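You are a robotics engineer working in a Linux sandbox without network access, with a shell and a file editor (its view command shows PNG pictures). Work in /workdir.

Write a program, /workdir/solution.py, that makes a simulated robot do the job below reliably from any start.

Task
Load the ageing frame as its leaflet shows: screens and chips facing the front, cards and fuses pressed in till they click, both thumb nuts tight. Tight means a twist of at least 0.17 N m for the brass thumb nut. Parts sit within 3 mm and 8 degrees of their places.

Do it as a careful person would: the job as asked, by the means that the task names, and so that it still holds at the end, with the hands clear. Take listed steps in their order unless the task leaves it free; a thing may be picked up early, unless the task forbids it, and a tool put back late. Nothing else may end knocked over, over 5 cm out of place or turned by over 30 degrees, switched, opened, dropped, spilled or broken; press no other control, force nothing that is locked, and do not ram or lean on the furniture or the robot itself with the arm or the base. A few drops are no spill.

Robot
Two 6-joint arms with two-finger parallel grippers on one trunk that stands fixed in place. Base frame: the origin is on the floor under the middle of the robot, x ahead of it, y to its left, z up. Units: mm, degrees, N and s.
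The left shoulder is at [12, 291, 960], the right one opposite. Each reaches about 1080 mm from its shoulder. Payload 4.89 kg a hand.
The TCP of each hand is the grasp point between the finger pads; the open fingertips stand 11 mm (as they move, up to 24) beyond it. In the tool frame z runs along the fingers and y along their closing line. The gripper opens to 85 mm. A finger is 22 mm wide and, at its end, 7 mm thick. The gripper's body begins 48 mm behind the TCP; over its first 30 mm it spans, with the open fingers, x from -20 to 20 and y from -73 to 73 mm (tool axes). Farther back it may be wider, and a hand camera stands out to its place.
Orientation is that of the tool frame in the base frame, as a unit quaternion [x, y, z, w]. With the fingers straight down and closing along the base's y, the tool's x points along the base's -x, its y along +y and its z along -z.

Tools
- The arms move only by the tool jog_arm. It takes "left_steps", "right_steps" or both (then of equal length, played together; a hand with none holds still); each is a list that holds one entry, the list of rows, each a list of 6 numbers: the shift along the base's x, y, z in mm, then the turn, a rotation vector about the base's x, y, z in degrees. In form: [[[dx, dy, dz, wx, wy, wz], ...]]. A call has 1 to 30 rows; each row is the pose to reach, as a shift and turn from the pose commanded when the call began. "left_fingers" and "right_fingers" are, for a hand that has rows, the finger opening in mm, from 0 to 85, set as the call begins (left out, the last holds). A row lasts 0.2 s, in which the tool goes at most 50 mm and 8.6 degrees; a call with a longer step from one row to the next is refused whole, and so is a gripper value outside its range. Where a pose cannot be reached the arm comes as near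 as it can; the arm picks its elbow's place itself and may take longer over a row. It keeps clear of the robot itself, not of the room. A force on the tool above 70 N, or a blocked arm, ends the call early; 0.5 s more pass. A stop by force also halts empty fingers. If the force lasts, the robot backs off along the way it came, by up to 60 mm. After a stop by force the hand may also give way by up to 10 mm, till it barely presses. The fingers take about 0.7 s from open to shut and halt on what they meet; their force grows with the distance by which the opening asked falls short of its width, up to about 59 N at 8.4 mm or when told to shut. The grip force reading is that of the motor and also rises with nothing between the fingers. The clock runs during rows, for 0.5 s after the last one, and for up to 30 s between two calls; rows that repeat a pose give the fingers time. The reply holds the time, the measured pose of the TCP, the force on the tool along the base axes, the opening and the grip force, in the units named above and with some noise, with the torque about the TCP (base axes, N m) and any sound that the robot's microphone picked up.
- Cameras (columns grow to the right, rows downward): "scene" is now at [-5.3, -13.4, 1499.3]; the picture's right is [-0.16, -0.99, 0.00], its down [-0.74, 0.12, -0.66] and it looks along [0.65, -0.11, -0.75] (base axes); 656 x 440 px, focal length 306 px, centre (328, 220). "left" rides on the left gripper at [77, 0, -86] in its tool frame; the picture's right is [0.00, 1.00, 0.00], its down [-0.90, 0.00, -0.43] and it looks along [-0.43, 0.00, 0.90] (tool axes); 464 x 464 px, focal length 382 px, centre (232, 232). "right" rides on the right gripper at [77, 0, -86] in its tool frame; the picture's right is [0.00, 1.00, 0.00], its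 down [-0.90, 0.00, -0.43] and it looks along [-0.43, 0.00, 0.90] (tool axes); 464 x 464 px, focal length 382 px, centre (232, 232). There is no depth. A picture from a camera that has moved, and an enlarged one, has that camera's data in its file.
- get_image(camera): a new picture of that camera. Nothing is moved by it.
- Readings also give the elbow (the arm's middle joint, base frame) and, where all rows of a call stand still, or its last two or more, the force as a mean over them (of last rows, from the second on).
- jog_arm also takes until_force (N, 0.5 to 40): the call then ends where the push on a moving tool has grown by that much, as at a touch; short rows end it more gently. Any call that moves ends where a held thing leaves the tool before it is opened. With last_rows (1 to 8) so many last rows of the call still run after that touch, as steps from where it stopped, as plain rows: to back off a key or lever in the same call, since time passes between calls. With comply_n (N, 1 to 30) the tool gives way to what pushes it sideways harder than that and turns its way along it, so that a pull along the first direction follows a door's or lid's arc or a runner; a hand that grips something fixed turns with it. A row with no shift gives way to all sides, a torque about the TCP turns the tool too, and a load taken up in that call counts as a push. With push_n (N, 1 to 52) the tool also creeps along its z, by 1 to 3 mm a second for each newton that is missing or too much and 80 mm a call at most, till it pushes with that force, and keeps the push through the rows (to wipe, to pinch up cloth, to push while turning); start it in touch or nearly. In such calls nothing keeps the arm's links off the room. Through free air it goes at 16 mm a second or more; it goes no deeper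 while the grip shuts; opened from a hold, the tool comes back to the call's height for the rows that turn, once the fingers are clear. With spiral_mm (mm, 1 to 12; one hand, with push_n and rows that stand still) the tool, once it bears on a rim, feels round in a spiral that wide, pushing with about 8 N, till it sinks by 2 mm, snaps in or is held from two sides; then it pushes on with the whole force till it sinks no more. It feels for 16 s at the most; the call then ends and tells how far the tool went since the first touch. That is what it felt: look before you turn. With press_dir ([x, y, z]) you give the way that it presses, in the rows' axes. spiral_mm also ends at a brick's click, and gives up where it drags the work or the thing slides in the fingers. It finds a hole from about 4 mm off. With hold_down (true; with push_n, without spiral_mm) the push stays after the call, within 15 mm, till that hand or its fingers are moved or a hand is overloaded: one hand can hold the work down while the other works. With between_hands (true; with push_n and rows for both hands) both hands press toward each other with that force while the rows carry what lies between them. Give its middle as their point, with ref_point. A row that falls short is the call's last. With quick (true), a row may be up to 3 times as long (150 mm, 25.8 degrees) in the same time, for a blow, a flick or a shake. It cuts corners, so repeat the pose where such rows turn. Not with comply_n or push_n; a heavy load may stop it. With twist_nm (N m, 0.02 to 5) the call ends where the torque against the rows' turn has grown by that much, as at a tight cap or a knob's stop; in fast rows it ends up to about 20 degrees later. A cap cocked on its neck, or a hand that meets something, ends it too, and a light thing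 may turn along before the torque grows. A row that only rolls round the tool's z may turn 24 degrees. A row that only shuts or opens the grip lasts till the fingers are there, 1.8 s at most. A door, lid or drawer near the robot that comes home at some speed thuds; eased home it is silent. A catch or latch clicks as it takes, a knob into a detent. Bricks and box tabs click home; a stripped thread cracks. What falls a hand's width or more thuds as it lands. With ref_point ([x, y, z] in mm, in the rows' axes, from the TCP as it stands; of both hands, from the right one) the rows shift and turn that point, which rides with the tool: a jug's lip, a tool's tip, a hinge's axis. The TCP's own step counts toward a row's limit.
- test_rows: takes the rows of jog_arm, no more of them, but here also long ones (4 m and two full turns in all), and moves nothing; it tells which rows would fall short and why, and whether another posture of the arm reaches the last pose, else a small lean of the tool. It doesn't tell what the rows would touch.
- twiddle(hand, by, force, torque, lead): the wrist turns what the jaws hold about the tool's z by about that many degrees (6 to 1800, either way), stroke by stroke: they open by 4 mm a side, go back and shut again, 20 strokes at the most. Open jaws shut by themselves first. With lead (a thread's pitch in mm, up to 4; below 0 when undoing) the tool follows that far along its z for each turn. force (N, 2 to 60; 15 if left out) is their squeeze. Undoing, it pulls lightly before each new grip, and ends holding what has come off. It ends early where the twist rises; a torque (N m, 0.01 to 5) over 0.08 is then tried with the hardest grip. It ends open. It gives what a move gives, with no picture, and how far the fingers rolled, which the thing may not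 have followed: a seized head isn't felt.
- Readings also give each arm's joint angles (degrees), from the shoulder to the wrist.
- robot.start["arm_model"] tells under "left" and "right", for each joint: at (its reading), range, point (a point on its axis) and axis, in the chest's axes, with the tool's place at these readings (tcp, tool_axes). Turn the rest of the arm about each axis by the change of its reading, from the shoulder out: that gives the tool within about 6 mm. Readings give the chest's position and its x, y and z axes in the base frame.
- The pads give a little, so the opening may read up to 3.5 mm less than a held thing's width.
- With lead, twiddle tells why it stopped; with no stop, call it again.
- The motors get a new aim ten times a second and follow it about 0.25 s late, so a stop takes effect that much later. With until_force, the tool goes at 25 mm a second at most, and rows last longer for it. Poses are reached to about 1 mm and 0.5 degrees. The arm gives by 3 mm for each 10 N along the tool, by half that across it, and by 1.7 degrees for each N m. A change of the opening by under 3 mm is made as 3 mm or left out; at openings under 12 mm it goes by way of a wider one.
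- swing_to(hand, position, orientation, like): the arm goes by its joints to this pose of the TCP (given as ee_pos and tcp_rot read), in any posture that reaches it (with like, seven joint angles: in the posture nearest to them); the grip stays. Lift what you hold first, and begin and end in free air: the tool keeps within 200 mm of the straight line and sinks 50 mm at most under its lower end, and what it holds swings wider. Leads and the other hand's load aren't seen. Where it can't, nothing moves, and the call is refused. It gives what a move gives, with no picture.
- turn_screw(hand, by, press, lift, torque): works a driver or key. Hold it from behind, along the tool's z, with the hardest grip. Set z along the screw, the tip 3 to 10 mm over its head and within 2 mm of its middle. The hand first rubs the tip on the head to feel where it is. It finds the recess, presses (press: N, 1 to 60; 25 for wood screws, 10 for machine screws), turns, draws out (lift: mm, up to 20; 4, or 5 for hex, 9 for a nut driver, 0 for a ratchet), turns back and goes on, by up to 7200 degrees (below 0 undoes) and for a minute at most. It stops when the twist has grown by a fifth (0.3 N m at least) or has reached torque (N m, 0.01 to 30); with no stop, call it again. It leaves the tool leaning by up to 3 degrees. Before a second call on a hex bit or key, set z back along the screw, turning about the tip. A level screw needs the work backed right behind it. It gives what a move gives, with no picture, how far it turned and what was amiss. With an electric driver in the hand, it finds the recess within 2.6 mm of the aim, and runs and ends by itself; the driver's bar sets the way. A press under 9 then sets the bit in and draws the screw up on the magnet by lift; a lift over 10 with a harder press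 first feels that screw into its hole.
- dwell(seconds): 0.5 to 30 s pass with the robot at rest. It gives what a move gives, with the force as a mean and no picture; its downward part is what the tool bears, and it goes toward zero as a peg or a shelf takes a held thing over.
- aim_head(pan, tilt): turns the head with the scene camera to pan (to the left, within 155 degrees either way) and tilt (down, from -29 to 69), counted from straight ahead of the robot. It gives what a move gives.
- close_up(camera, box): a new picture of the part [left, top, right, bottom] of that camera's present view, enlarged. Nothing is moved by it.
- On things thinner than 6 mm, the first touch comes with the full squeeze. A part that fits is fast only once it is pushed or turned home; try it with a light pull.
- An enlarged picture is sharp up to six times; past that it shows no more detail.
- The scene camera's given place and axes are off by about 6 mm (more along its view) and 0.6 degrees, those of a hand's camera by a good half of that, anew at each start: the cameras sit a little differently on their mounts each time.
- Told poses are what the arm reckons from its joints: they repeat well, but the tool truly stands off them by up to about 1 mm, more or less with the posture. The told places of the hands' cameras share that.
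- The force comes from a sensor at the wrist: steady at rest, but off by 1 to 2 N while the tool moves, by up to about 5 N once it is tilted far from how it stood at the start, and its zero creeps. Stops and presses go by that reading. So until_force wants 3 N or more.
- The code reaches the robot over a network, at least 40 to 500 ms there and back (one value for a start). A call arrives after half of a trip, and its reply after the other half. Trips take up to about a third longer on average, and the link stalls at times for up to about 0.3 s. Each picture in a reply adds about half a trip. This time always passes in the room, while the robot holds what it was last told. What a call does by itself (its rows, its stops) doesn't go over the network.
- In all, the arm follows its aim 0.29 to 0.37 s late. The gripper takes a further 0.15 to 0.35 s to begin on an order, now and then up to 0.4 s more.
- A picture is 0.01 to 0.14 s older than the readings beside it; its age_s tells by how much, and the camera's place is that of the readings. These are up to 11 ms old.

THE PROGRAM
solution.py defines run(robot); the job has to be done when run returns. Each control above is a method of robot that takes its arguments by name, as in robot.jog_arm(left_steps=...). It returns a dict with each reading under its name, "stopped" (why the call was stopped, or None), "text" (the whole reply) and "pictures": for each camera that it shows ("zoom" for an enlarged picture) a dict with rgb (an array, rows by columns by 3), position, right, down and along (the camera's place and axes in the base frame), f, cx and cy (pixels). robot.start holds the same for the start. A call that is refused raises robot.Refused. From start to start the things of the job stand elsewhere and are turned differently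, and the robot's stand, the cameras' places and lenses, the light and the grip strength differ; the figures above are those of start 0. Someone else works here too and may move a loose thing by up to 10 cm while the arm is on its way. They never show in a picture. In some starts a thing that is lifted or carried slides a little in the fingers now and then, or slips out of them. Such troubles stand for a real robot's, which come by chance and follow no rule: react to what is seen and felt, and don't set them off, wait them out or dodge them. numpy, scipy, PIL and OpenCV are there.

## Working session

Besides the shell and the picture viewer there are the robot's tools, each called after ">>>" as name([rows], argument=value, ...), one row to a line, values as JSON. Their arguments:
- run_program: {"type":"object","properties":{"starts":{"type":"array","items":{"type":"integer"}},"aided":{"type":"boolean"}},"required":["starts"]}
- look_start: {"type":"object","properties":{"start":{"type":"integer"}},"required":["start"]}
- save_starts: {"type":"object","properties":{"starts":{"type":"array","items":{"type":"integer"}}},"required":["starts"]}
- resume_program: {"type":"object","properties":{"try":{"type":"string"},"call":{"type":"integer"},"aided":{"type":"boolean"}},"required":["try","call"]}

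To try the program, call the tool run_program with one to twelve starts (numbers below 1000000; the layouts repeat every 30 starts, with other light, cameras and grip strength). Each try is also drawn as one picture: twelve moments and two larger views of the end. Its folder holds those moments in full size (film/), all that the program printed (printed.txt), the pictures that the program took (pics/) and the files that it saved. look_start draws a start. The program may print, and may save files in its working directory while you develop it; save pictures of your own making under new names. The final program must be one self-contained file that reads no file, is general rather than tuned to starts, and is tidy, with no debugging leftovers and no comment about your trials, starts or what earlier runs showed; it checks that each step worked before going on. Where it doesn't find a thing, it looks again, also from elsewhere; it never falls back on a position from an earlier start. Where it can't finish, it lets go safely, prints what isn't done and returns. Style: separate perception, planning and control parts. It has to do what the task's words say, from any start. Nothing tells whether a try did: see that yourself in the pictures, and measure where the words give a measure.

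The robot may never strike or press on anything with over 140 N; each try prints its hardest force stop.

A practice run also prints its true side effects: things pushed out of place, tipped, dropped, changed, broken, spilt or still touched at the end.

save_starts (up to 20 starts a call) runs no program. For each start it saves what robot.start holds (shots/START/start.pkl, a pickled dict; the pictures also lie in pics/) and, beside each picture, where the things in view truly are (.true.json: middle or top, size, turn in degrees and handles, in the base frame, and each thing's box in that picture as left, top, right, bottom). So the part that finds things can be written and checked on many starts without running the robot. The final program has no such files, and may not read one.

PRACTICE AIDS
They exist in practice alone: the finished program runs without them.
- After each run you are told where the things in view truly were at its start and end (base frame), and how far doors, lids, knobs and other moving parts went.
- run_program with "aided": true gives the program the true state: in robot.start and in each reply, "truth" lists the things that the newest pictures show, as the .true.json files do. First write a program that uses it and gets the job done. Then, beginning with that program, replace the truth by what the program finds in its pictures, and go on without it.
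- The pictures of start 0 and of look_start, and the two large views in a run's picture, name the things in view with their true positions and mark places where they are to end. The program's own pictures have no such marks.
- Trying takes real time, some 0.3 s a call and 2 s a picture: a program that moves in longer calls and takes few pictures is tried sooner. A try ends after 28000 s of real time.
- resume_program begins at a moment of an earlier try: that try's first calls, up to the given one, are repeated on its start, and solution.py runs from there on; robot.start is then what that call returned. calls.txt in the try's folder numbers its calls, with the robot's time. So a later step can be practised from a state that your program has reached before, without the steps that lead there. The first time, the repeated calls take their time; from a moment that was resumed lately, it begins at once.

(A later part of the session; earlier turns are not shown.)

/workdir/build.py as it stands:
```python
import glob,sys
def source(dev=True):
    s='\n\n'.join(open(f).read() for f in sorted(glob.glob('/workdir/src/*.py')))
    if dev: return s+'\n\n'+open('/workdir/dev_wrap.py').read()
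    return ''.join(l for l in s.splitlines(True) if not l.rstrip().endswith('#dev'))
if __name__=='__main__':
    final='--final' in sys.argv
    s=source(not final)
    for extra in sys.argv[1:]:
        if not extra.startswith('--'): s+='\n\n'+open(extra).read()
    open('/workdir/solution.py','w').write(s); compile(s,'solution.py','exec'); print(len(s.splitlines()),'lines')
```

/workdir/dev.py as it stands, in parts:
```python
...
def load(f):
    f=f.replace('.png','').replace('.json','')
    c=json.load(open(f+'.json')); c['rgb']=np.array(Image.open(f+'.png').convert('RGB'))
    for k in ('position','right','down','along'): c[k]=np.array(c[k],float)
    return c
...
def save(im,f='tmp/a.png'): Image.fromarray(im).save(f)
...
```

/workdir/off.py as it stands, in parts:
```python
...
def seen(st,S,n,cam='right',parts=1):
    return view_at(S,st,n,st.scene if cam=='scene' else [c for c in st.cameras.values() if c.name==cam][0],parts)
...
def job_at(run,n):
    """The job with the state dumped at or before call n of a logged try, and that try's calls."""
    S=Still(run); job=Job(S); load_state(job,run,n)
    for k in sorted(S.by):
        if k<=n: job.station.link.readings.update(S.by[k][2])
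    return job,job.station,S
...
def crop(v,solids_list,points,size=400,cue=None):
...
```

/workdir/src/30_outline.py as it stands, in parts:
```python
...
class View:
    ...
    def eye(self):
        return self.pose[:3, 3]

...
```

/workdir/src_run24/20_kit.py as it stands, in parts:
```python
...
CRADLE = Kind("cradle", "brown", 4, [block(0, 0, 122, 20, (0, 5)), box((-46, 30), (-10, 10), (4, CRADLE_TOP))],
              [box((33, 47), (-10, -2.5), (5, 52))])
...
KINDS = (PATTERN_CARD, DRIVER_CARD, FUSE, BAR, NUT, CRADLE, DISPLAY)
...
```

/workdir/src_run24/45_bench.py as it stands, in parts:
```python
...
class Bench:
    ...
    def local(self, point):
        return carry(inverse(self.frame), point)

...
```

>>> run_program(starts=[30,31,32,33,34,35,36,37,38,39,40,41], aided=true)

```text
start 30: the program crashed; ended at 92 s after 42 calls; force stops 0; side effects: none; picture: runs/026_start30/film.png
truly, at the start (base frame, mm): brown module cradle middle [517.0, -243.0, 766.0], turned 160.0 degrees; burn-in display middle [423.0, -120.0, 774.0], turned -45.0 degrees; brown module cradle middle [563.0, 57.0, 766.0], turned -47.0 degrees; burn-in display middle [447.0, -96.0, 774.0], turned -45.0 degrees; brown module cradle middle [671.0, 185.0, 766.0], turned 90.0 degrees; burn-in display middle [471.0, -72.0, 774.0], turned -45.0 degrees; brown module cradle middle [643.0, 98.0, 766.0], turned -47.0 degrees; burn-in display middle [495.0, -48.0, 774.0], turned -45.0 degrees; red clamp bar middle [767.0, -87.0, 744.0], turned -46.0 degrees; purple blade fuse middle [693.0, -394.0, 743.0], turned 154.0 degrees; green driver card middle [848.0, -323.0, 766.0], turned -45.0 degrees; purple blade fuse middle [779.0, -467.0, 743.0], turned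 -172.0 degrees; green driver card middle [872.0, -299.0, 766.0], turned -45.0 degrees; purple blade fuse middle [757.0, -383.0, 747.0], turned -42.0 degrees; green driver card middle [920.0, -251.0, 766.0], turned -45.0 degrees; purple blade fuse middle [800.0, -353.0, 755.0], turned -45.0 degrees
truly, at the end (base frame, mm): brown module cradle middle [517.0, -243.0, 766.0], turned 160.0 degrees; burn-in display middle [423.0, -120.0, 774.0], turned -45.0 degrees; brown module cradle middle [563.0, 57.0, 766.0], turned -47.0 degrees; burn-in display middle [447.0, -96.0, 774.0], turned -45.0 degrees; brown module cradle middle [671.0, 185.0, 766.0], turned 90.0 degrees; burn-in display middle [471.0, -72.0, 774.0], turned -45.0 degrees; brown module cradle middle [643.0, 98.0, 766.0], turned -47.0 degrees; burn-in display middle [495.0, -48.0, 774.0], turned -45.0 degrees; red clamp bar middle [767.0, -87.0, 744.0], turned -46.0 degrees; purple blade fuse middle [693.0, -394.0, 743.0], turned 154.0 degrees; green driver card middle [848.0, -323.0, 766.0], turned -45.0 degrees; purple blade fuse middle [779.0, -467.0, 743.0], turned -172.0 degrees; green driver card middle [872.0, -299.0, 766.0], turned -45.0 degrees; purple blade fuse middle [757.0, -383.0, 747.0], turned -42.0 degrees; green driver card middle [920.0, -251.0, 766.0], turned -45.0 degrees; green driver card middle [944.0, -227.0, 766.0], turned -45.0 degrees
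Traceback (most recent call last):
  File "solution.py", line 2269, in run
    if not drop_one(job, rng, seat, thing): continue
           ~~~~~~~~^^^^^^^^^^^^^^^^^^^^^^^
  File "solution.py", line 2252, in drop_one
    try: trip.bring(move.target, trip.hover_height(move.target, seat.entry))
         ~~~~~~~~~~^^^^^^^^^^^^^^^^^^^^^^^^^^^^^^^^^^^^^^^^^^^^^^^^^^^^^^^^^
  File "solution.py", line 1895, in bring
    or self.station.travel(self.arm, tool, stride=35, load=carried(self.held, self.kind.bulk),
       ~~~~~~~~~~~~~~~~~~~^^^^^^^^^^^^^^^^^^^^^^^^^^^^^^^^^^^^^^^^^^^^^^^^^^^^^^^^^^^^^^^^^^^^
  File "solution.py", line 1601, in travel
    return arm.follow(up + up[-1:] + across + across[-1:] + down, opening)
           ~~~~~~~~~~^^^^^^^^^^^^^^^^^^^^^^^^^^^^^^^^^^^^^^^^^^^^^^^^^^^^^
  File "solution.py", line 2248, in cutting
    arm.play(poses[:k]); arm.play(poses[k:k + 3] + poses[k + 2:k + 3] * 3, arm.width + 9)
                         ~~~~~~~~^^^^^^^^^^^^^^^^^^^^^^^^^^^^^^^^^^^^^^^^^^^^^^^^^^^^^^^^
  File "solution.py", line 1488, in play
    reply = self.link.call("jog_arm", **{f"{self.side}_steps": [rows]}, **options)
  File "solution.py", line 1444, in call
    reply = getattr(self.robot, control)(**arguments)
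  File "solution.py", line 2182, in call
    try: r = getattr(self.robot, name)(**kw)
             ~~~~~~~~~~~~~~~~~~~~~~~~~^^^^^^
Refused: row 1 steps farther than a row can; nothing moved

start 31: the program ran to its end; ended at 351 s after 175 calls; force stops 0; side effects: none; picture: runs/026_start31/film.png
truly, at the start (base frame, mm): brown module cradle middle [606.0, 68.0, 766.0], turned -33.0 degrees; burn-in display middle [458.0, -85.0, 774.0], turned -45.0 degrees; brown module cradle middle [706.0, 232.0, 766.0], turned 130.0 degrees; burn-in display middle [482.0, -61.0, 774.0], turned -45.0 degrees; brown module cradle middle [649.0, 107.0, 766.0], turned -47.0 degrees; burn-in display middle [506.0, -37.0, 774.0], turned -45.0 degrees; brown module cradle middle [714.0, 103.0, 766.0], turned -47.0 degrees; burn-in display middle [530.0, -13.0, 774.0], turned -45.0 degrees; red clamp bar middle [811.0, -60.0, 744.0], turned -46.0 degrees; purple blade fuse middle [763.0, -390.0, 755.0], turned -45.0 degrees; green driver card middle [883.0, -288.0, 766.0], turned -45.0 degrees; purple blade fuse middle [815.0, -365.0, 745.0], turned -118.0 degrees; green driver card middle [907.0, -264.0, 766.0], turned -45.0 degrees; purple blade fuse middle [811.0, -342.0, 755.0], turned -45.0 degrees; green driver card middle [955.0, -216.0, 766.0], turned -45.0 degrees; purple blade fuse middle [835.0, -318.0, 755.0], turned -45.0 degrees
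truly, at the end (base frame, mm): brown module cradle middle [606.0, 68.0, 766.0], turned -33.0 degrees; burn-in display middle [458.0, -85.0, 774.0], turned -45.0 degrees; brown module cradle middle [664.0, 197.0, 750.0], turned 127.0 degrees; burn-in display middle [482.0, -61.0, 774.0], turned -45.0 degrees; brown module cradle middle [649.0, 107.0, 766.0], turned -47.0 degrees; burn-in display middle [506.0, -37.0, 774.0], turned -45.0 degrees; brown module cradle middle [714.0, 103.0, 766.0], turned -47.0 degrees; burn-in display middle [703.0, -188.0, 777.0], turned -44.0 degrees; red clamp bar middle [811.0, -60.0, 744.0], turned -46.0 degrees; purple blade fuse middle [763.0, -390.0, 755.0], turned -45.0 degrees; green driver card middle [883.0, -288.0, 766.0], turned -45.0 degrees; purple blade fuse middle [815.0, -365.0, 745.0], turned -118.0 degrees; green driver card middle [909.0, -262.0, 766.0], turned -45.0 degrees; purple blade fuse middle [811.0, -342.0, 755.0], turned -45.0 degrees; green driver card middle [955.0, -216.0, 766.0], turned -45.0 degrees; purple blade fuse middle [835.0, -318.0, 758.0], turned -44.0 degrees

start 32: the program ran to its end; ended at 355 s after 168 calls; force stops 0; side effects: ag cradle3 on the floor; picture: runs/026_start32/film.png
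truly, at the start (base frame, mm): brown module cradle middle [591.0, 9.0, 766.0], turned -37.0 degrees; burn-in display middle [493.0, -120.0, 774.0], turned -45.0 degrees; brown module cradle middle [635.0, 43.0, 766.0], turned -45.0 degrees; burn-in display middle [518.0, -96.0, 774.0], turned -45.0 degrees; brown module cradle middle [713.0, 80.0, 766.0], turned 141.0 degrees; burn-in display middle [542.0, -72.0, 774.0], turned -45.0 degrees; brown module cradle middle [747.0, 198.0, 766.0], turned 179.0 degrees; burn-in display middle [566.0, -48.0, 774.0], turned -45.0 degrees; red clamp bar middle [860.0, -97.0, 744.0], turned -41.0 degrees; purple blade fuse middle [803.0, -448.0, 745.0], turned 166.0 degrees; green driver card middle [918.0, -323.0, 766.0], turned -45.0 degrees; purple blade fuse middle [822.0, -401.0, 755.0], turned -45.0 degrees; green driver card middle [942.0, -299.0, 766.0], turned -45.0 degrees; purple blade fuse middle [846.0, -377.0, 755.0], turned -45.0 degrees; green driver card middle [991.0, -251.0, 766.0], turned -45.0 degrees; purple blade fuse middle [870.0, -353.0, 755.0], turned -45.0 degrees
truly, at the end (base frame, mm): brown module cradle middle [591.0, 9.0, 766.0], turned -37.0 degrees; burn-in display middle [493.0, -120.0, 774.0], turned -45.0 degrees; brown module cradle middle [635.0, 43.0, 766.0], turned -45.0 degrees; burn-in display middle [518.0, -96.0, 774.0], turned -45.0 degrees; brown module cradle middle [713.0, 80.0, 766.0], turned 141.0 degrees; burn-in display middle [542.0, -72.0, 774.0], turned -45.0 degrees; brown module cradle middle [644.0, 349.0, 10.0], turned 117.0 degrees; burn-in display middle [577.0, -37.0, 752.0], turned -39.0 degrees; red clamp bar middle [860.0, -97.0, 744.0], turned -41.0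 degrees; purple blade fuse middle [803.0, -448.0, 745.0], turned 166.0 degrees; green driver card middle [918.0, -323.0, 766.0], turned -45.0 degrees; purple blade fuse middle [822.0, -401.0, 755.0], turned -45.0 degrees; green driver card middle [942.0, -299.0, 766.0], turned -45.0 degrees; purple blade fuse middle [846.0, -377.0, 755.0], turned -44.0 degrees; green driver card middle [991.0, -251.0, 766.0], turned -45.0 degrees; purple blade fuse middle [870.0, -353.0, 755.0], turned -45.0 degrees

start 33: the program ran to its end; ended at 287 s after 150 calls; force stops 0; side effects: none; picture: runs/026_start33/film.png
truly, at the start (base frame, mm): brown module cradle middle [531.0, 3.0, 766.0], turned 135.0 degrees; burn-in display middle [423.0, -120.0, 774.0], turned -45.0 degrees; brown module cradle middle [576.0, 42.0, 766.0], turned 138.0 degrees; burn-in display middle [447.0, -96.0, 774.0], turned -45.0 degrees; brown module cradle middle [395.0, -37.0, 766.0], turned 36.0 degrees; burn-in display middle [471.0, -72.0, 774.0], turned -45.0 degrees; brown module cradle middle [610.0, 126.0, 766.0], turned -58.0 degrees; burn-in display middle [495.0, -48.0, 774.0], turned -45.0 degrees; red clamp bar middle [773.0, -39.0, 744.0], turned 139.0 degrees; purple blade fuse middle [728.0, -425.0, 755.0], turned -45.0 degrees; green driver card middle [848.0, -323.0, 766.0], turned -45.0 degrees; purple blade fuse middle [784.0, -460.0, 743.0], turned 64.0 degrees; green driver card middle [872.0, -299.0, 766.0], turned -45.0 degrees; purple blade fuse middle [781.0, -402.0, 745.0], turned 169.0 degrees; green driver card middle [920.0, -251.0, 766.0], turned -45.0 degrees; purple blade fuse middle [800.0, -353.0, 755.0], turned -45.0 degrees
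truly, at the end (base frame, mm): brown module cradle middle [591.0, -49.0, 772.0], turned 94.0 degrees; burn-in display middle [455.0, -118.0, 770.0], turned -42.0 degrees; brown module cradle middle [576.0, 42.0, 766.0], turned 138.0 degrees; burn-in display middle [448.0, -95.0, 774.0], turned -45.0 degrees; brown module cradle middle [395.0, -37.0, 766.0], turned 36.0 degrees; burn-in display middle [471.0, -72.0, 774.0], turned -45.0 degrees; brown module cradle middle [610.0, 126.0, 766.0], turned -58.0 degrees; burn-in display middle [495.0, -48.0, 774.0], turned -45.0 degrees; red clamp bar middle [773.0, -39.0, 744.0], turned 139.0 degrees; purple blade fuse middle [728.0, -425.0, 755.0], turned -45.0 degrees; green driver card middle [848.0, -323.0, 766.0], turned -45.0 degrees; purple blade fuse middle [784.0, -460.0, 743.0], turned 64.0 degrees; green driver card middle [874.0, -297.0, 766.0], turned -45.0 degrees; purple blade fuse middle [781.0, -402.0, 745.0], turned 169.0 degrees; green driver card middle [922.0, -250.0, 766.0], turned -45.0 degrees; green driver card middle [944.0, -227.0, 766.0], turned -45.0 degrees

start 34: the program ran to its end; ended at 312 s after 162 calls; force stops 0; side effects: none; picture: runs/026_start34/film.png
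truly, at the start (base frame, mm): brown module cradle middle [370.0, 8.0, 766.0], turned -133.0 degrees; burn-in display middle [352.0, -120.0, 774.0], turned -45.0 degrees; brown module cradle middle [509.0, 42.0, 766.0], turned -29.0 degrees; burn-in display middle [376.0, -96.0, 774.0], turned -45.0 degrees; brown module cradle middle [632.0, -46.0, 766.0], turned -47.0 degrees; burn-in display middle [400.0, -72.0, 774.0], turned -45.0 degrees; brown module cradle middle [562.0, 156.0, 766.0], turned -2.0 degrees; burn-in display middle [424.0, -48.0, 774.0], turned -45.0 degrees; red clamp bar middle [739.0, -75.0, 744.0], turned -45.0 degrees; purple blade fuse middle [634.0, -437.0, 744.0], turned 125.0 degrees; green driver card middle [777.0, -323.0, 766.0], turned -45.0 degrees; purple blade fuse middle [681.0, -401.0, 755.0], turned -45.0 degrees; green driver card middle [801.0, -299.0, 766.0], turned -45.0 degrees; purple blade fuse middle [705.0, -377.0, 755.0], turned -45.0 degrees; green driver card middle [849.0, -251.0, 766.0], turned -45.0 degrees; purple blade fuse middle [729.0, -353.0, 755.0], turned -45.0 degrees
truly, at the end (base frame, mm): brown module cradle middle [370.0, 8.0, 766.0], turned -133.0 degrees; burn-in display middle [352.0, -120.0, 774.0], turned -45.0 degrees; brown module cradle middle [528.0, 86.0, 750.0], turned -28.0 degrees; burn-in display middle [376.0, -96.0, 774.0], turned -45.0 degrees; brown module cradle middle [632.0, -46.0, 766.0], turned -47.0 degrees; burn-in display middle [400.0, -72.0, 774.0], turned -45.0 degrees; brown module cradle middle [562.0, 156.0, 766.0], turned -2.0 degrees; burn-in display middle [468.0, -189.0, 757.0], turned -53.0 degrees; red clamp bar middle [739.0, -75.0, 744.0], turned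 -45.0 degrees; purple blade fuse middle [634.0, -437.0, 744.0], turned 125.0 degrees; green driver card middle [777.0, -323.0, 766.0], turned -45.0 degrees; purple blade fuse middle [681.0, -401.0, 755.0], turned -45.0 degrees; green driver card middle [801.0, -299.0, 766.0], turned -45.0 degrees; green driver card middle [849.0, -251.0, 766.0], turned -45.0 degrees; purple blade fuse middle [691.0, -239.0, 779.0], turned -51.0 degrees; green driver card middle [873.0, -227.0, 766.0], turned -45.0 degrees

start 35: the program ran to its end; ended at 233 s after 130 calls; force stops 0; side effects: none; picture: runs/026_start35/film.png
truly, at the start (base frame, mm): brown module cradle middle [464.0, -59.0, 766.0], turned -40.0 degrees; burn-in display middle [352.0, -191.0, 774.0], turned -45.0 degrees; brown module cradle middle [512.0, -41.0, 766.0], turned -46.0 degrees; burn-in display middle [376.0, -167.0, 774.0], turned -45.0 degrees; brown module cradle middle [532.0, 20.0, 766.0], turned -39.0 degrees; burn-in display middle [400.0, -143.0, 774.0], turned -45.0 degrees; brown module cradle middle [589.0, 131.0, 766.0], turned -142.0 degrees; burn-in display middle [424.0, -119.0, 774.0], turned -45.0 degrees; red clamp bar middle [752.0, -144.0, 744.0], turned -39.0 degrees; purple blade fuse middle [657.0, -496.0, 755.0], turned -45.0 degrees; green driver card middle [777.0, -394.0, 766.0], turned -45.0 degrees; purple blade fuse middle [681.0, -561.0, 743.0], turned -166.0 degrees; green driver card middle [801.0, -370.0, 766.0], turned -45.0 degrees; purple blade fuse middle [705.0, -448.0, 755.0], turned -45.0 degrees; green driver card middle [849.0, -322.0, 766.0], turned -45.0 degrees; purple blade fuse middle [729.0, -424.0, 755.0], turned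 -45.0 degrees
truly, at the end (base frame, mm): brown module cradle middle [465.0, -59.0, 766.0], turned -40.0 degrees; burn-in display middle [352.0, -191.0, 774.0], turned -45.0 degrees; brown module cradle middle [490.0, -190.0, 766.0], turned -42.0 degrees; burn-in display middle [376.0, -167.0, 774.0], turned -45.0 degrees; brown module cradle middle [532.0, 20.0, 766.0], turned -39.0 degrees; burn-in display middle [499.0, -117.0, 771.0], turned -28.0 degrees; brown module cradle middle [589.0, 131.0, 766.0], turned -142.0 degrees; burn-in display middle [424.0, -119.0, 774.0], turned -45.0 degrees; red clamp bar middle [753.0, -143.0, 744.0], turned -40.0 degrees; green driver card middle [777.0, -394.0, 766.0], turned -45.0 degrees; purple blade fuse middle [681.0, -561.0, 743.0], turned -166.0 degrees; green driver card middle [801.0, -370.0, 766.0], turned -45.0 degrees; green driver card middle [848.0, -322.0, 766.0], turned -45.0 degrees; purple blade fuse middle [729.0, -424.0, 755.0], turned -45.0 degrees; green driver card middle [873.0, -298.0, 766.0], turned -45.0 degrees; blue pattern card middle [825.0, -346.0, 766.0], turned -45.0 degrees

start 36: the program ran to its end; ended at 345 s after 172 calls; force stops 0; side effects: none; picture: runs/026_start36/film.png
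truly, at the start (base frame, mm): brown module cradle middle [518.0, 24.0, 766.0], turned -45.0 degrees; burn-in display middle [387.0, -85.0, 774.0], turned -45.0 degrees; brown module cradle middle [520.0, 86.0, 766.0], turned -49.0 degrees; burn-in display middle [411.0, -61.0, 774.0], turned -45.0 degrees; brown module cradle middle [570.0, 113.0, 766.0], turned -51.0 degrees; burn-in display middle [435.0, -37.0, 774.0], turned -45.0 degrees; brown module cradle middle [645.0, 258.0, 766.0], turned -146.0 degrees; burn-in display middle [460.0, -13.0, 774.0], turned -45.0 degrees; red clamp bar middle [736.0, -41.0, 744.0], turned -42.0 degrees; purple blade fuse middle [729.0, -428.0, 743.0], turned 77.0 degrees; green driver card middle [812.0, -288.0, 766.0], turned -45.0 degrees; purple blade fuse middle [716.0, -366.0, 755.0], turned -45.0 degrees; green driver card middle [836.0, -264.0, 766.0], turned -45.0 degrees; purple blade fuse middle [740.0, -342.0, 755.0], turned -45.0 degrees; green driver card middle [884.0, -216.0, 766.0], turned -45.0 degrees; purple blade fuse middle [764.0, -318.0, 755.0], turned -45.0 degrees
truly, at the end (base frame, mm): brown module cradle middle [518.0, 24.0, 766.0], turned -45.0 degrees; burn-in display middle [387.0, -85.0, 774.0], turned -45.0 degrees; brown module cradle middle [520.0, 86.0, 766.0], turned -49.0 degrees; burn-in display middle [483.0, -85.0, 766.0], turned -135.0 degrees; brown module cradle middle [570.0, 113.0, 766.0], turned -51.0 degrees; burn-in display middle [436.0, -36.0, 774.0], turned -45.0 degrees; brown module cradle middle [621.0, 243.0, 766.0], turned -147.0 degrees; burn-in display middle [460.0, -13.0, 774.0], turned -45.0 degrees; red clamp bar middle [736.0, -41.0, 744.0], turned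 -42.0 degrees; purple blade fuse middle [729.0, -428.0, 743.0], turned 77.0 degrees; green driver card middle [812.0, -288.0, 766.0], turned -45.0 degrees; purple blade fuse middle [716.0, -366.0, 755.0], turned -45.0 degrees; green driver card middle [836.0, -264.0, 766.0], turned -45.0 degrees; purple blade fuse middle [740.0, -342.0, 755.0], turned -45.0 degrees; green driver card middle [884.0, -216.0, 766.0], turned -45.0 degrees; purple blade fuse middle [650.0, -86.0, 777.0], turned 113.0 degrees

start 37: the program ran to its end; ended at 280 s after 150 calls; force stops 0; side effects: none; picture: runs/026_start37/film.png
truly, at the start (base frame, mm): brown module cradle middle [490.0, 26.0, 766.0], turned -44.0 degrees; burn-in display middle [387.0, -85.0, 774.0], turned -45.0 degrees; brown module cradle middle [513.0, 70.0, 766.0], turned -44.0 degrees; burn-in display middle [411.0, -61.0, 774.0], turned -45.0 degrees; brown module cradle middle [557.0, 116.0, 766.0], turned -60.0 degrees; burn-in display middle [435.0, -37.0, 774.0], turned -45.0 degrees; brown module cradle middle [621.0, 196.0, 766.0], turned 19.0 degrees; burn-in display middle [460.0, -13.0, 774.0], turned -45.0 degrees; red clamp bar middle [758.0, -19.0, 744.0], turned -41.0 degrees; purple blade fuse middle [738.0, -421.0, 743.0], turned 74.0 degrees; green driver card middle [812.0, -288.0, 766.0], turned -45.0 degrees; purple blade fuse middle [617.0, -379.0, 743.0], turned 92.0 degrees; green driver card middle [836.0, -264.0, 766.0], turned -45.0 degrees; purple blade fuse middle [740.0, -342.0, 755.0], turned -45.0 degrees; green driver card middle [884.0, -216.0, 766.0], turned -45.0 degrees; purple blade fuse middle [764.0, -318.0, 755.0], turned -45.0 degrees
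truly, at the end (base frame, mm): brown module cradle middle [468.0, 3.0, 759.0], turned -43.0 degrees; burn-in display middle [387.0, -85.0, 774.0], turned -45.0 degrees; brown module cradle middle [513.0, 70.0, 766.0], turned -44.0 degrees; burn-in display middle [411.0, -61.0, 774.0], turned -45.0 degrees; brown module cradle middle [530.0, -69.0, 778.0], turned -48.0 degrees; burn-in display middle [435.0, -37.0, 774.0], turned -45.0 degrees; brown module cradle middle [621.0, 196.0, 766.0], turned 19.0 degrees; burn-in display middle [540.0, -131.0, 775.0], turned -56.0 degrees; red clamp bar middle [758.0, -19.0, 744.0], turned -41.0 degrees; purple blade fuse middle [738.0, -421.0, 743.0], turned 74.0 degrees; green driver card middle [812.0, -288.0, 766.0], turned -45.0 degrees; purple blade fuse middle [617.0, -379.0, 743.0], turned 92.0 degrees; green driver card middle [836.0, -264.0, 766.0], turned -45.0 degrees; purple blade fuse middle [735.0, -204.0, 787.0], turned -45.0 degrees; green driver card middle [884.0, -216.0, 766.0], turned -45.0 degrees; purple blade fuse middle [764.0, -318.0, 755.0], turned -45.0 degrees

start 38: the program ran to its end; ended at 394 s after 159 calls; force stops 0; side effects: none; picture: runs/026_start38/film.png
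truly, at the start (base frame, mm): brown module cradle middle [572.0, 109.0, 766.0], turned -36.0 degrees; burn-in display middle [458.0, -14.0, 774.0], turned -45.0 degrees; brown module cradle middle [592.0, 165.0, 766.0], turned -51.0 degrees; burn-in display middle [482.0, 10.0, 774.0], turned -45.0 degrees; brown module cradle middle [643.0, 199.0, 766.0], turned -50.0 degrees; burn-in display middle [506.0, 34.0, 774.0], turned -45.0 degrees; brown module cradle middle [732.0, 299.0, 766.0], turned 102.0 degrees; burn-in display middle [530.0, 58.0, 774.0], turned -45.0 degrees; red clamp bar middle [810.0, 15.0, 744.0], turned -42.0 degrees; purple blade fuse middle [763.0, -319.0, 755.0], turned -45.0 degrees; green driver card middle [883.0, -217.0, 766.0], turned -45.0 degrees; purple blade fuse middle [851.0, -337.0, 743.0], turned 168.0 degrees; green driver card middle [907.0, -193.0, 766.0], turned -45.0 degrees; purple blade fuse middle [811.0, -271.0, 755.0], turned -45.0 degrees; green driver card middle [955.0, -145.0, 766.0], turned -45.0 degrees; purple blade fuse middle [835.0, -247.0, 755.0], turned -45.0 degrees
truly, at the end (base frame, mm): brown module cradle middle [617.0, -63.0, 794.0], turned -58.0 degrees; burn-in display middle [458.0, -14.0, 774.0], turned -45.0 degrees; brown module cradle middle [592.0, 165.0, 766.0], turned -51.0 degrees; burn-in display middle [685.0, -37.0, 775.0], turned -44.0 degrees; brown module cradle middle [643.0, 199.0, 766.0], turned -50.0 degrees; burn-in display middle [506.0, 34.0, 774.0], turned -45.0 degrees; brown module cradle middle [732.0, 299.0, 766.0], turned 102.0 degrees; burn-in display middle [530.0, 58.0, 774.0], turned -45.0 degrees; red clamp bar middle [808.0, 13.0, 744.0], turned -41.0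 degrees; green driver card middle [883.0, -217.0, 766.0], turned -45.0 degrees; green driver card middle [907.0, -193.0, 766.0], turned -45.0 degrees; green driver card middle [957.0, -144.0, 766.0], turned -45.0 degrees; green driver card middle [979.0, -121.0, 766.0], turned -45.0 degrees; blue pattern card middle [1002.0, -210.0, 743.0], turned -144.0 degrees; brass thumb nut middle [582.0, -159.0, 747.0], turned -55.0 degrees; brass thumb nut middle [658.0, -241.0, 747.0], turned -179.0 degrees

start 39: the program ran to its end; ended at 320 s after 143 calls; force stops 0; side effects: none; picture: runs/026_start39/film.png
truly, at the start (base frame, mm): brown module cradle middle [618.0, -27.0, 766.0], turned -27.0 degrees; burn-in display middle [493.0, -120.0, 774.0], turned -45.0 degrees; brown module cradle middle [644.0, 48.0, 766.0], turned -45.0 degrees; burn-in display middle [518.0, -96.0, 774.0], turned -45.0 degrees; brown module cradle middle [662.0, 90.0, 766.0], turned 135.0 degrees; burn-in display middle [542.0, -72.0, 774.0], turned -45.0 degrees; brown module cradle middle [773.0, 74.0, 766.0], turned -42.0 degrees; burn-in display middle [566.0, -48.0, 774.0], turned -45.0 degrees; red clamp bar middle [837.0, -54.0, 744.0], turned -42.0 degrees; purple blade fuse middle [798.0, -425.0, 755.0], turned -45.0 degrees; green driver card middle [918.0, -323.0, 766.0], turned -45.0 degrees; purple blade fuse middle [822.0, -401.0, 755.0], turned -45.0 degrees; green driver card middle [942.0, -299.0, 766.0], turned -45.0 degrees; purple blade fuse middle [846.0, -377.0, 755.0], turned -45.0 degrees; green driver card middle [991.0, -251.0, 766.0], turned -45.0 degrees; purple blade fuse middle [870.0, -353.0, 755.0], turned -45.0 degrees
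truly, at the end (base frame, mm): brown module cradle middle [618.0, -27.0, 766.0], turned -27.0 degrees; burn-in display middle [493.0, -120.0, 774.0], turned -45.0 degrees; brown module cradle middle [671.0, 72.0, 750.0], turned -40.0 degrees; burn-in display middle [518.0, -96.0, 774.0], turned -45.0 degrees; brown module cradle middle [663.0, 90.0, 766.0], turned 135.0 degrees; burn-in display middle [679.0, -176.0, 769.0], turned -18.0 degrees; brown module cradle middle [773.0, 74.0, 766.0], turned -42.0 degrees; burn-in display middle [566.0, -48.0, 774.0], turned -45.0 degrees; red clamp bar middle [856.0, -106.0, 744.0], turned -41.0 degrees; green driver card middle [942.0, -299.0, 766.0], turned -45.0 degrees; purple blade fuse middle [846.0, -377.0, 755.0], turned -45.0 degrees; green driver card middle [910.0, -166.0, 748.0], turned 139.0 degrees; purple blade fuse middle [870.0, -353.0, 755.0], turned -45.0 degrees; green driver card middle [1015.0, -227.0, 766.0], turned -45.0 degrees; blue pattern card middle [966.0, -275.0, 766.0], turned -45.0 degrees; brass thumb nut middle [636.0, -267.0, 747.0], turned -2.0 degrees

start 40: the program ran to its end; ended at 331 s after 171 calls; force stops 0; side effects: none; picture: runs/026_start40/film.png
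truly, at the start (base frame, mm): brown module cradle middle [506.0, 92.0, 766.0], turned -146.0 degrees; burn-in display middle [458.0, -85.0, 774.0], turned -45.0 degrees; brown module cradle middle [770.0, -33.0, 766.0], turned -37.0 degrees; burn-in display middle [482.0, -61.0, 774.0], turned -45.0 degrees; brown module cradle middle [647.0, 94.0, 766.0], turned -41.0 degrees; burn-in display middle [506.0, -37.0, 774.0], turned -45.0 degrees; brown module cradle middle [673.0, 151.0, 766.0], turned -36.0 degrees; burn-in display middle [530.0, -13.0, 774.0], turned -45.0 degrees; red clamp bar middle [841.0, -30.0, 744.0], turned -42.0 degrees; purple blade fuse middle [729.0, -367.0, 743.0], turned 53.0 degrees; green driver card middle [883.0, -288.0, 766.0], turned -45.0 degrees; purple blade fuse middle [762.0, -368.0, 746.0], turned -138.0 degrees; green driver card middle [907.0, -264.0, 766.0], turned -45.0 degrees; purple blade fuse middle [811.0, -342.0, 755.0], turned -45.0 degrees; green driver card middle [955.0, -216.0, 766.0], turned -45.0 degrees; purple blade fuse middle [835.0, -318.0, 755.0], turned -45.0 degrees
truly, at the end (base frame, mm): brown module cradle middle [506.0, 92.0, 766.0], turned -146.0 degrees; burn-in display middle [458.0, -85.0, 774.0], turned -45.0 degrees; brown module cradle middle [770.0, -33.0, 766.0], turned -37.0 degrees; burn-in display middle [482.0, -61.0, 774.0], turned -45.0 degrees; brown module cradle middle [647.0, 94.0, 766.0], turned -41.0 degrees; burn-in display middle [505.0, -37.0, 774.0], turned -45.0 degrees; brown module cradle middle [691.0, 175.0, 759.0], turned -37.0 degrees; burn-in display middle [563.0, -32.0, 752.0], turned -71.0 degrees; red clamp bar middle [841.0, -30.0, 744.0], turned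 -42.0 degrees; purple blade fuse middle [729.0, -367.0, 743.0], turned 53.0 degrees; green driver card middle [883.0, -288.0, 766.0], turned -45.0 degrees; purple blade fuse middle [762.0, -368.0, 746.0], turned -138.0 degrees; green driver card middle [909.0, -262.0, 766.0], turned -45.0 degrees; purple blade fuse middle [811.0, -342.0, 755.0], turned -45.0 degrees; green driver card middle [955.0, -216.0, 766.0], turned -45.0 degrees; green driver card middle [979.0, -192.0, 766.0], turned -45.0 degrees

start 41: the program ran to its end; ended at 306 s after 156 calls; force stops 0; side effects: none; picture: runs/026_start41/film.png
truly, at the start (base frame, mm): brown module cradle middle [523.0, -51.0, 766.0], turned -40.0 degrees; burn-in display middle [423.0, -191.0, 774.0], turned -45.0 degrees; brown module cradle middle [560.0, -26.0, 766.0], turned -47.0 degrees; burn-in display middle [447.0, -167.0, 774.0], turned -45.0 degrees; brown module cradle middle [601.0, -6.0, 766.0], turned -42.0 degrees; burn-in display middle [471.0, -143.0, 774.0], turned -45.0 degrees; brown module cradle middle [611.0, 67.0, 766.0], turned -25.0 degrees; burn-in display middle [495.0, -119.0, 774.0], turned -45.0 degrees; red clamp bar middle [785.0, -148.0, 744.0], turned 124.0 degrees; purple blade fuse middle [708.0, -508.0, 746.0], turned -152.0 degrees; green driver card middle [848.0, -394.0, 766.0], turned -45.0 degrees; purple blade fuse middle [752.0, -472.0, 755.0], turned -45.0 degrees; green driver card middle [872.0, -370.0, 766.0], turned -45.0 degrees; purple blade fuse middle [752.0, -443.0, 745.0], turned 115.0 degrees; green driver card middle [920.0, -322.0, 766.0], turned -45.0 degrees; purple blade fuse middle [800.0, -424.0, 755.0], turned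 -45.0 degrees
truly, at the end (base frame, mm): brown module cradle middle [540.0, -137.0, 767.0], turned -42.0 degrees; burn-in display middle [423.0, -191.0, 774.0], turned -45.0 degrees; brown module cradle middle [560.0, -26.0, 766.0], turned -47.0 degrees; burn-in display middle [447.0, -167.0, 774.0], turned -45.0 degrees; brown module cradle middle [601.0, -6.0, 766.0], turned -42.0 degrees; burn-in display middle [470.0, -144.0, 774.0], turned -45.0 degrees; brown module cradle middle [611.0, 67.0, 766.0], turned -25.0 degrees; burn-in display middle [490.0, -122.0, 755.0], turned -50.0 degrees; red clamp bar middle [785.0, -148.0, 744.0], turned 124.0 degrees; green driver card middle [848.0, -394.0, 766.0], turned -45.0 degrees; purple blade fuse middle [761.0, -454.0, 751.0], turned 52.0 degrees; green driver card middle [872.0, -370.0, 766.0], turned -45.0 degrees; purple blade fuse middle [750.0, -440.0, 745.0], turned 115.0 degrees; green driver card middle [920.0, -322.0, 766.0], turned -45.0 degrees; purple blade fuse middle [800.0, -424.0, 755.0], turned -45.0 degrees; green driver card middle [946.0, -296.0, 766.0], turned -45.0 degrees
```

```bash
cd /workdir && cat >> off.py <<'EOF'
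def drop_cases(runs='026',kind=None):
    import glob,pickle
    kinds={k.name:k for k in KINDS}
    for r in runs.split(','):
        for f in sorted(glob.glob(f'/workdir/runs/{r}_start*/cases.pkl')):
            run=f.split('/')[-2].replace('_start',':')
            for c in pickle.load(open(f,'rb')):
                if kind is None or any(k in c['kind'] for k in kind.split(',')):
                    c['kind']=kinds[c['kind']]; c['run']=run; yield c
def drop_views(c):
    job,st,S=job_at(c['run'],c['state']); V=[]
    for n,cam in c['views']:
        v=seen(st,S,n,cam); b=st.arms[cam=='left'].bias; v.told=b@v.told; v.pose=b@v.pose; V.append(v)
    return job,st,S,V
def grid(ims,cols,name='tmp/a.png'):
    from PIL import Image
    ims=list(ims); ims+=[ims[0]*0]*(-len(ims)%cols)
    Image.fromarray(np.vstack([np.hstack(ims[k:k+cols]) for k in range(0,len(ims),cols)])).save(name)
def label(im,text):
    cv2.putText(im,text,(3,13),cv2.FONT_HERSHEY_SIMPLEX,.45,(255,255,0),1,cv2.LINE_AA); return im
EOF
cat > tmp/t23.py <<'EOF'
exec(open('off.py').read())
ims=[]
for c in drop_cases(sys.argv[1],sys.argv[2]):
    t=c['truth']; job,st,S,V=drop_views(c)
    print(c['run'],c['kind'].name,st.bench.local(t['centre']).round(),t['tilt'],t['yaw'],len(V),'loss',(st.bench.local(c['loss'])).round())
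    if t['tilt']>5 and V:
        for v in (V[0],V[len(V)//2]):
            r=38 if c['kind'] is not CRADLE else 50
            ims.append(label(crop(v,[],np.array(t['centre'])+r*np.r_[np.eye(3),-np.eye(3)]*(1,1,0),250),f"{c['run']} t{t['tilt']}"))
grid(ims,6)
EOF
python3 tmp/t23.py 026 display; python3 tmp/t23.py 026 card,nut,fuse,bar >tmp/o.txt; cat tmp/o.txt; cp tmp/a.png tmp/b.png; python3 tmp/t23.py 026 display >/dev/null
```

```text
026:31 display [ 15. -38.  10.] 11 -44.0 4 loss [ 33. -22.  80.]
026:32 display [-231.  -21.  -16.] 19 -39.0 4 loss [-202.  -25.   81.]
026:33 display [-210. -114.    2.] 122 -42.0 4 loss [-172.  -96.   96.]
026:34 display [-100. -106.  -11.] 44 -53.0 4 loss [-104.  -70.   81.]
026:36 display [-163.  -71.   -2.] 140 -135.0 4 loss [-215.  -71.  104.]
026:37 display [-90. -63.   7.] 9 -56.0 4 loss [-103.  -22.   81.]
026:38 display [-55.   5.   7.] 169 -44.0 4 loss [ -2. -23. 104.]
026:39 display [-60. -47.   2.] 0 -18.0 4 loss [-35. -18.  94.]
026:40 display [-194.  -27.  -16.] 22 -71.0 4 loss [-167.  -52.   79.]
026:41 display [-232.  -42.  -13.] 0 -50.0 4 loss [-233.  -41.   80.]
026:31 green driver card [213.  55.  -1.] 5 -45.0 4 loss [213.  51. 125.]
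026:31 fuse [200. -37.  -9.] 23 -44.0 4 loss [171. -23.  39.]
026:32 green driver card [214. 120.  -2.] 3 -45.0 4 loss [213. 153. 125.]
026:32 fuse [200. -72. -13.] 0 -44.0 4 loss [152. -22.  52.]
026:33 fuse [135.   2.   3.] 90 -45.0 4 loss [56. 23. 39.]
026:34 fuse [93. 17. 11.] 90 -51.0 4 loss [57. 23. 40.]
026:35 clamp bar [ 17. 178. -24.] 0 -40.0 4 loss [ 16. 149.  88.]
026:36 fuse [-45.  46.   9.] 180 113.0 4 loss [-31.  23.  40.]
026:36 green driver card [213.  18.  -2.] 3 -45.0 4 loss [57. 64. 90.]
026:37 fuse [99. 23. 19.] 1 -45.0 4 loss [100.  23.  40.]
026:38 clamp bar [ -3. 128. -24.] 0 -41.0 4 loss [ 0. 63. 86.]
026:38 blue pattern card [292. 108. -25.] 85 -144.0 4 loss [180.  92. 101.]
026:39 green driver card [ 97. 124. -18.] 102 140.0 4 loss [ 86. 115.  68.]
026:40 fuse [110.   3.   3.] 90 -40.0 4 loss [56. 23. 40.]
026:40 green driver card [213.  55.  -2.] 5 -45.0 4 loss [214.  52. 125.]
026:41 green driver card [213.  19.  -2.] 3 -45.0 4 loss [213. 153. 126.]
026:41 fuse [194. -85. -17.] 87 52.0 4 loss [156. -58.  40.]
```

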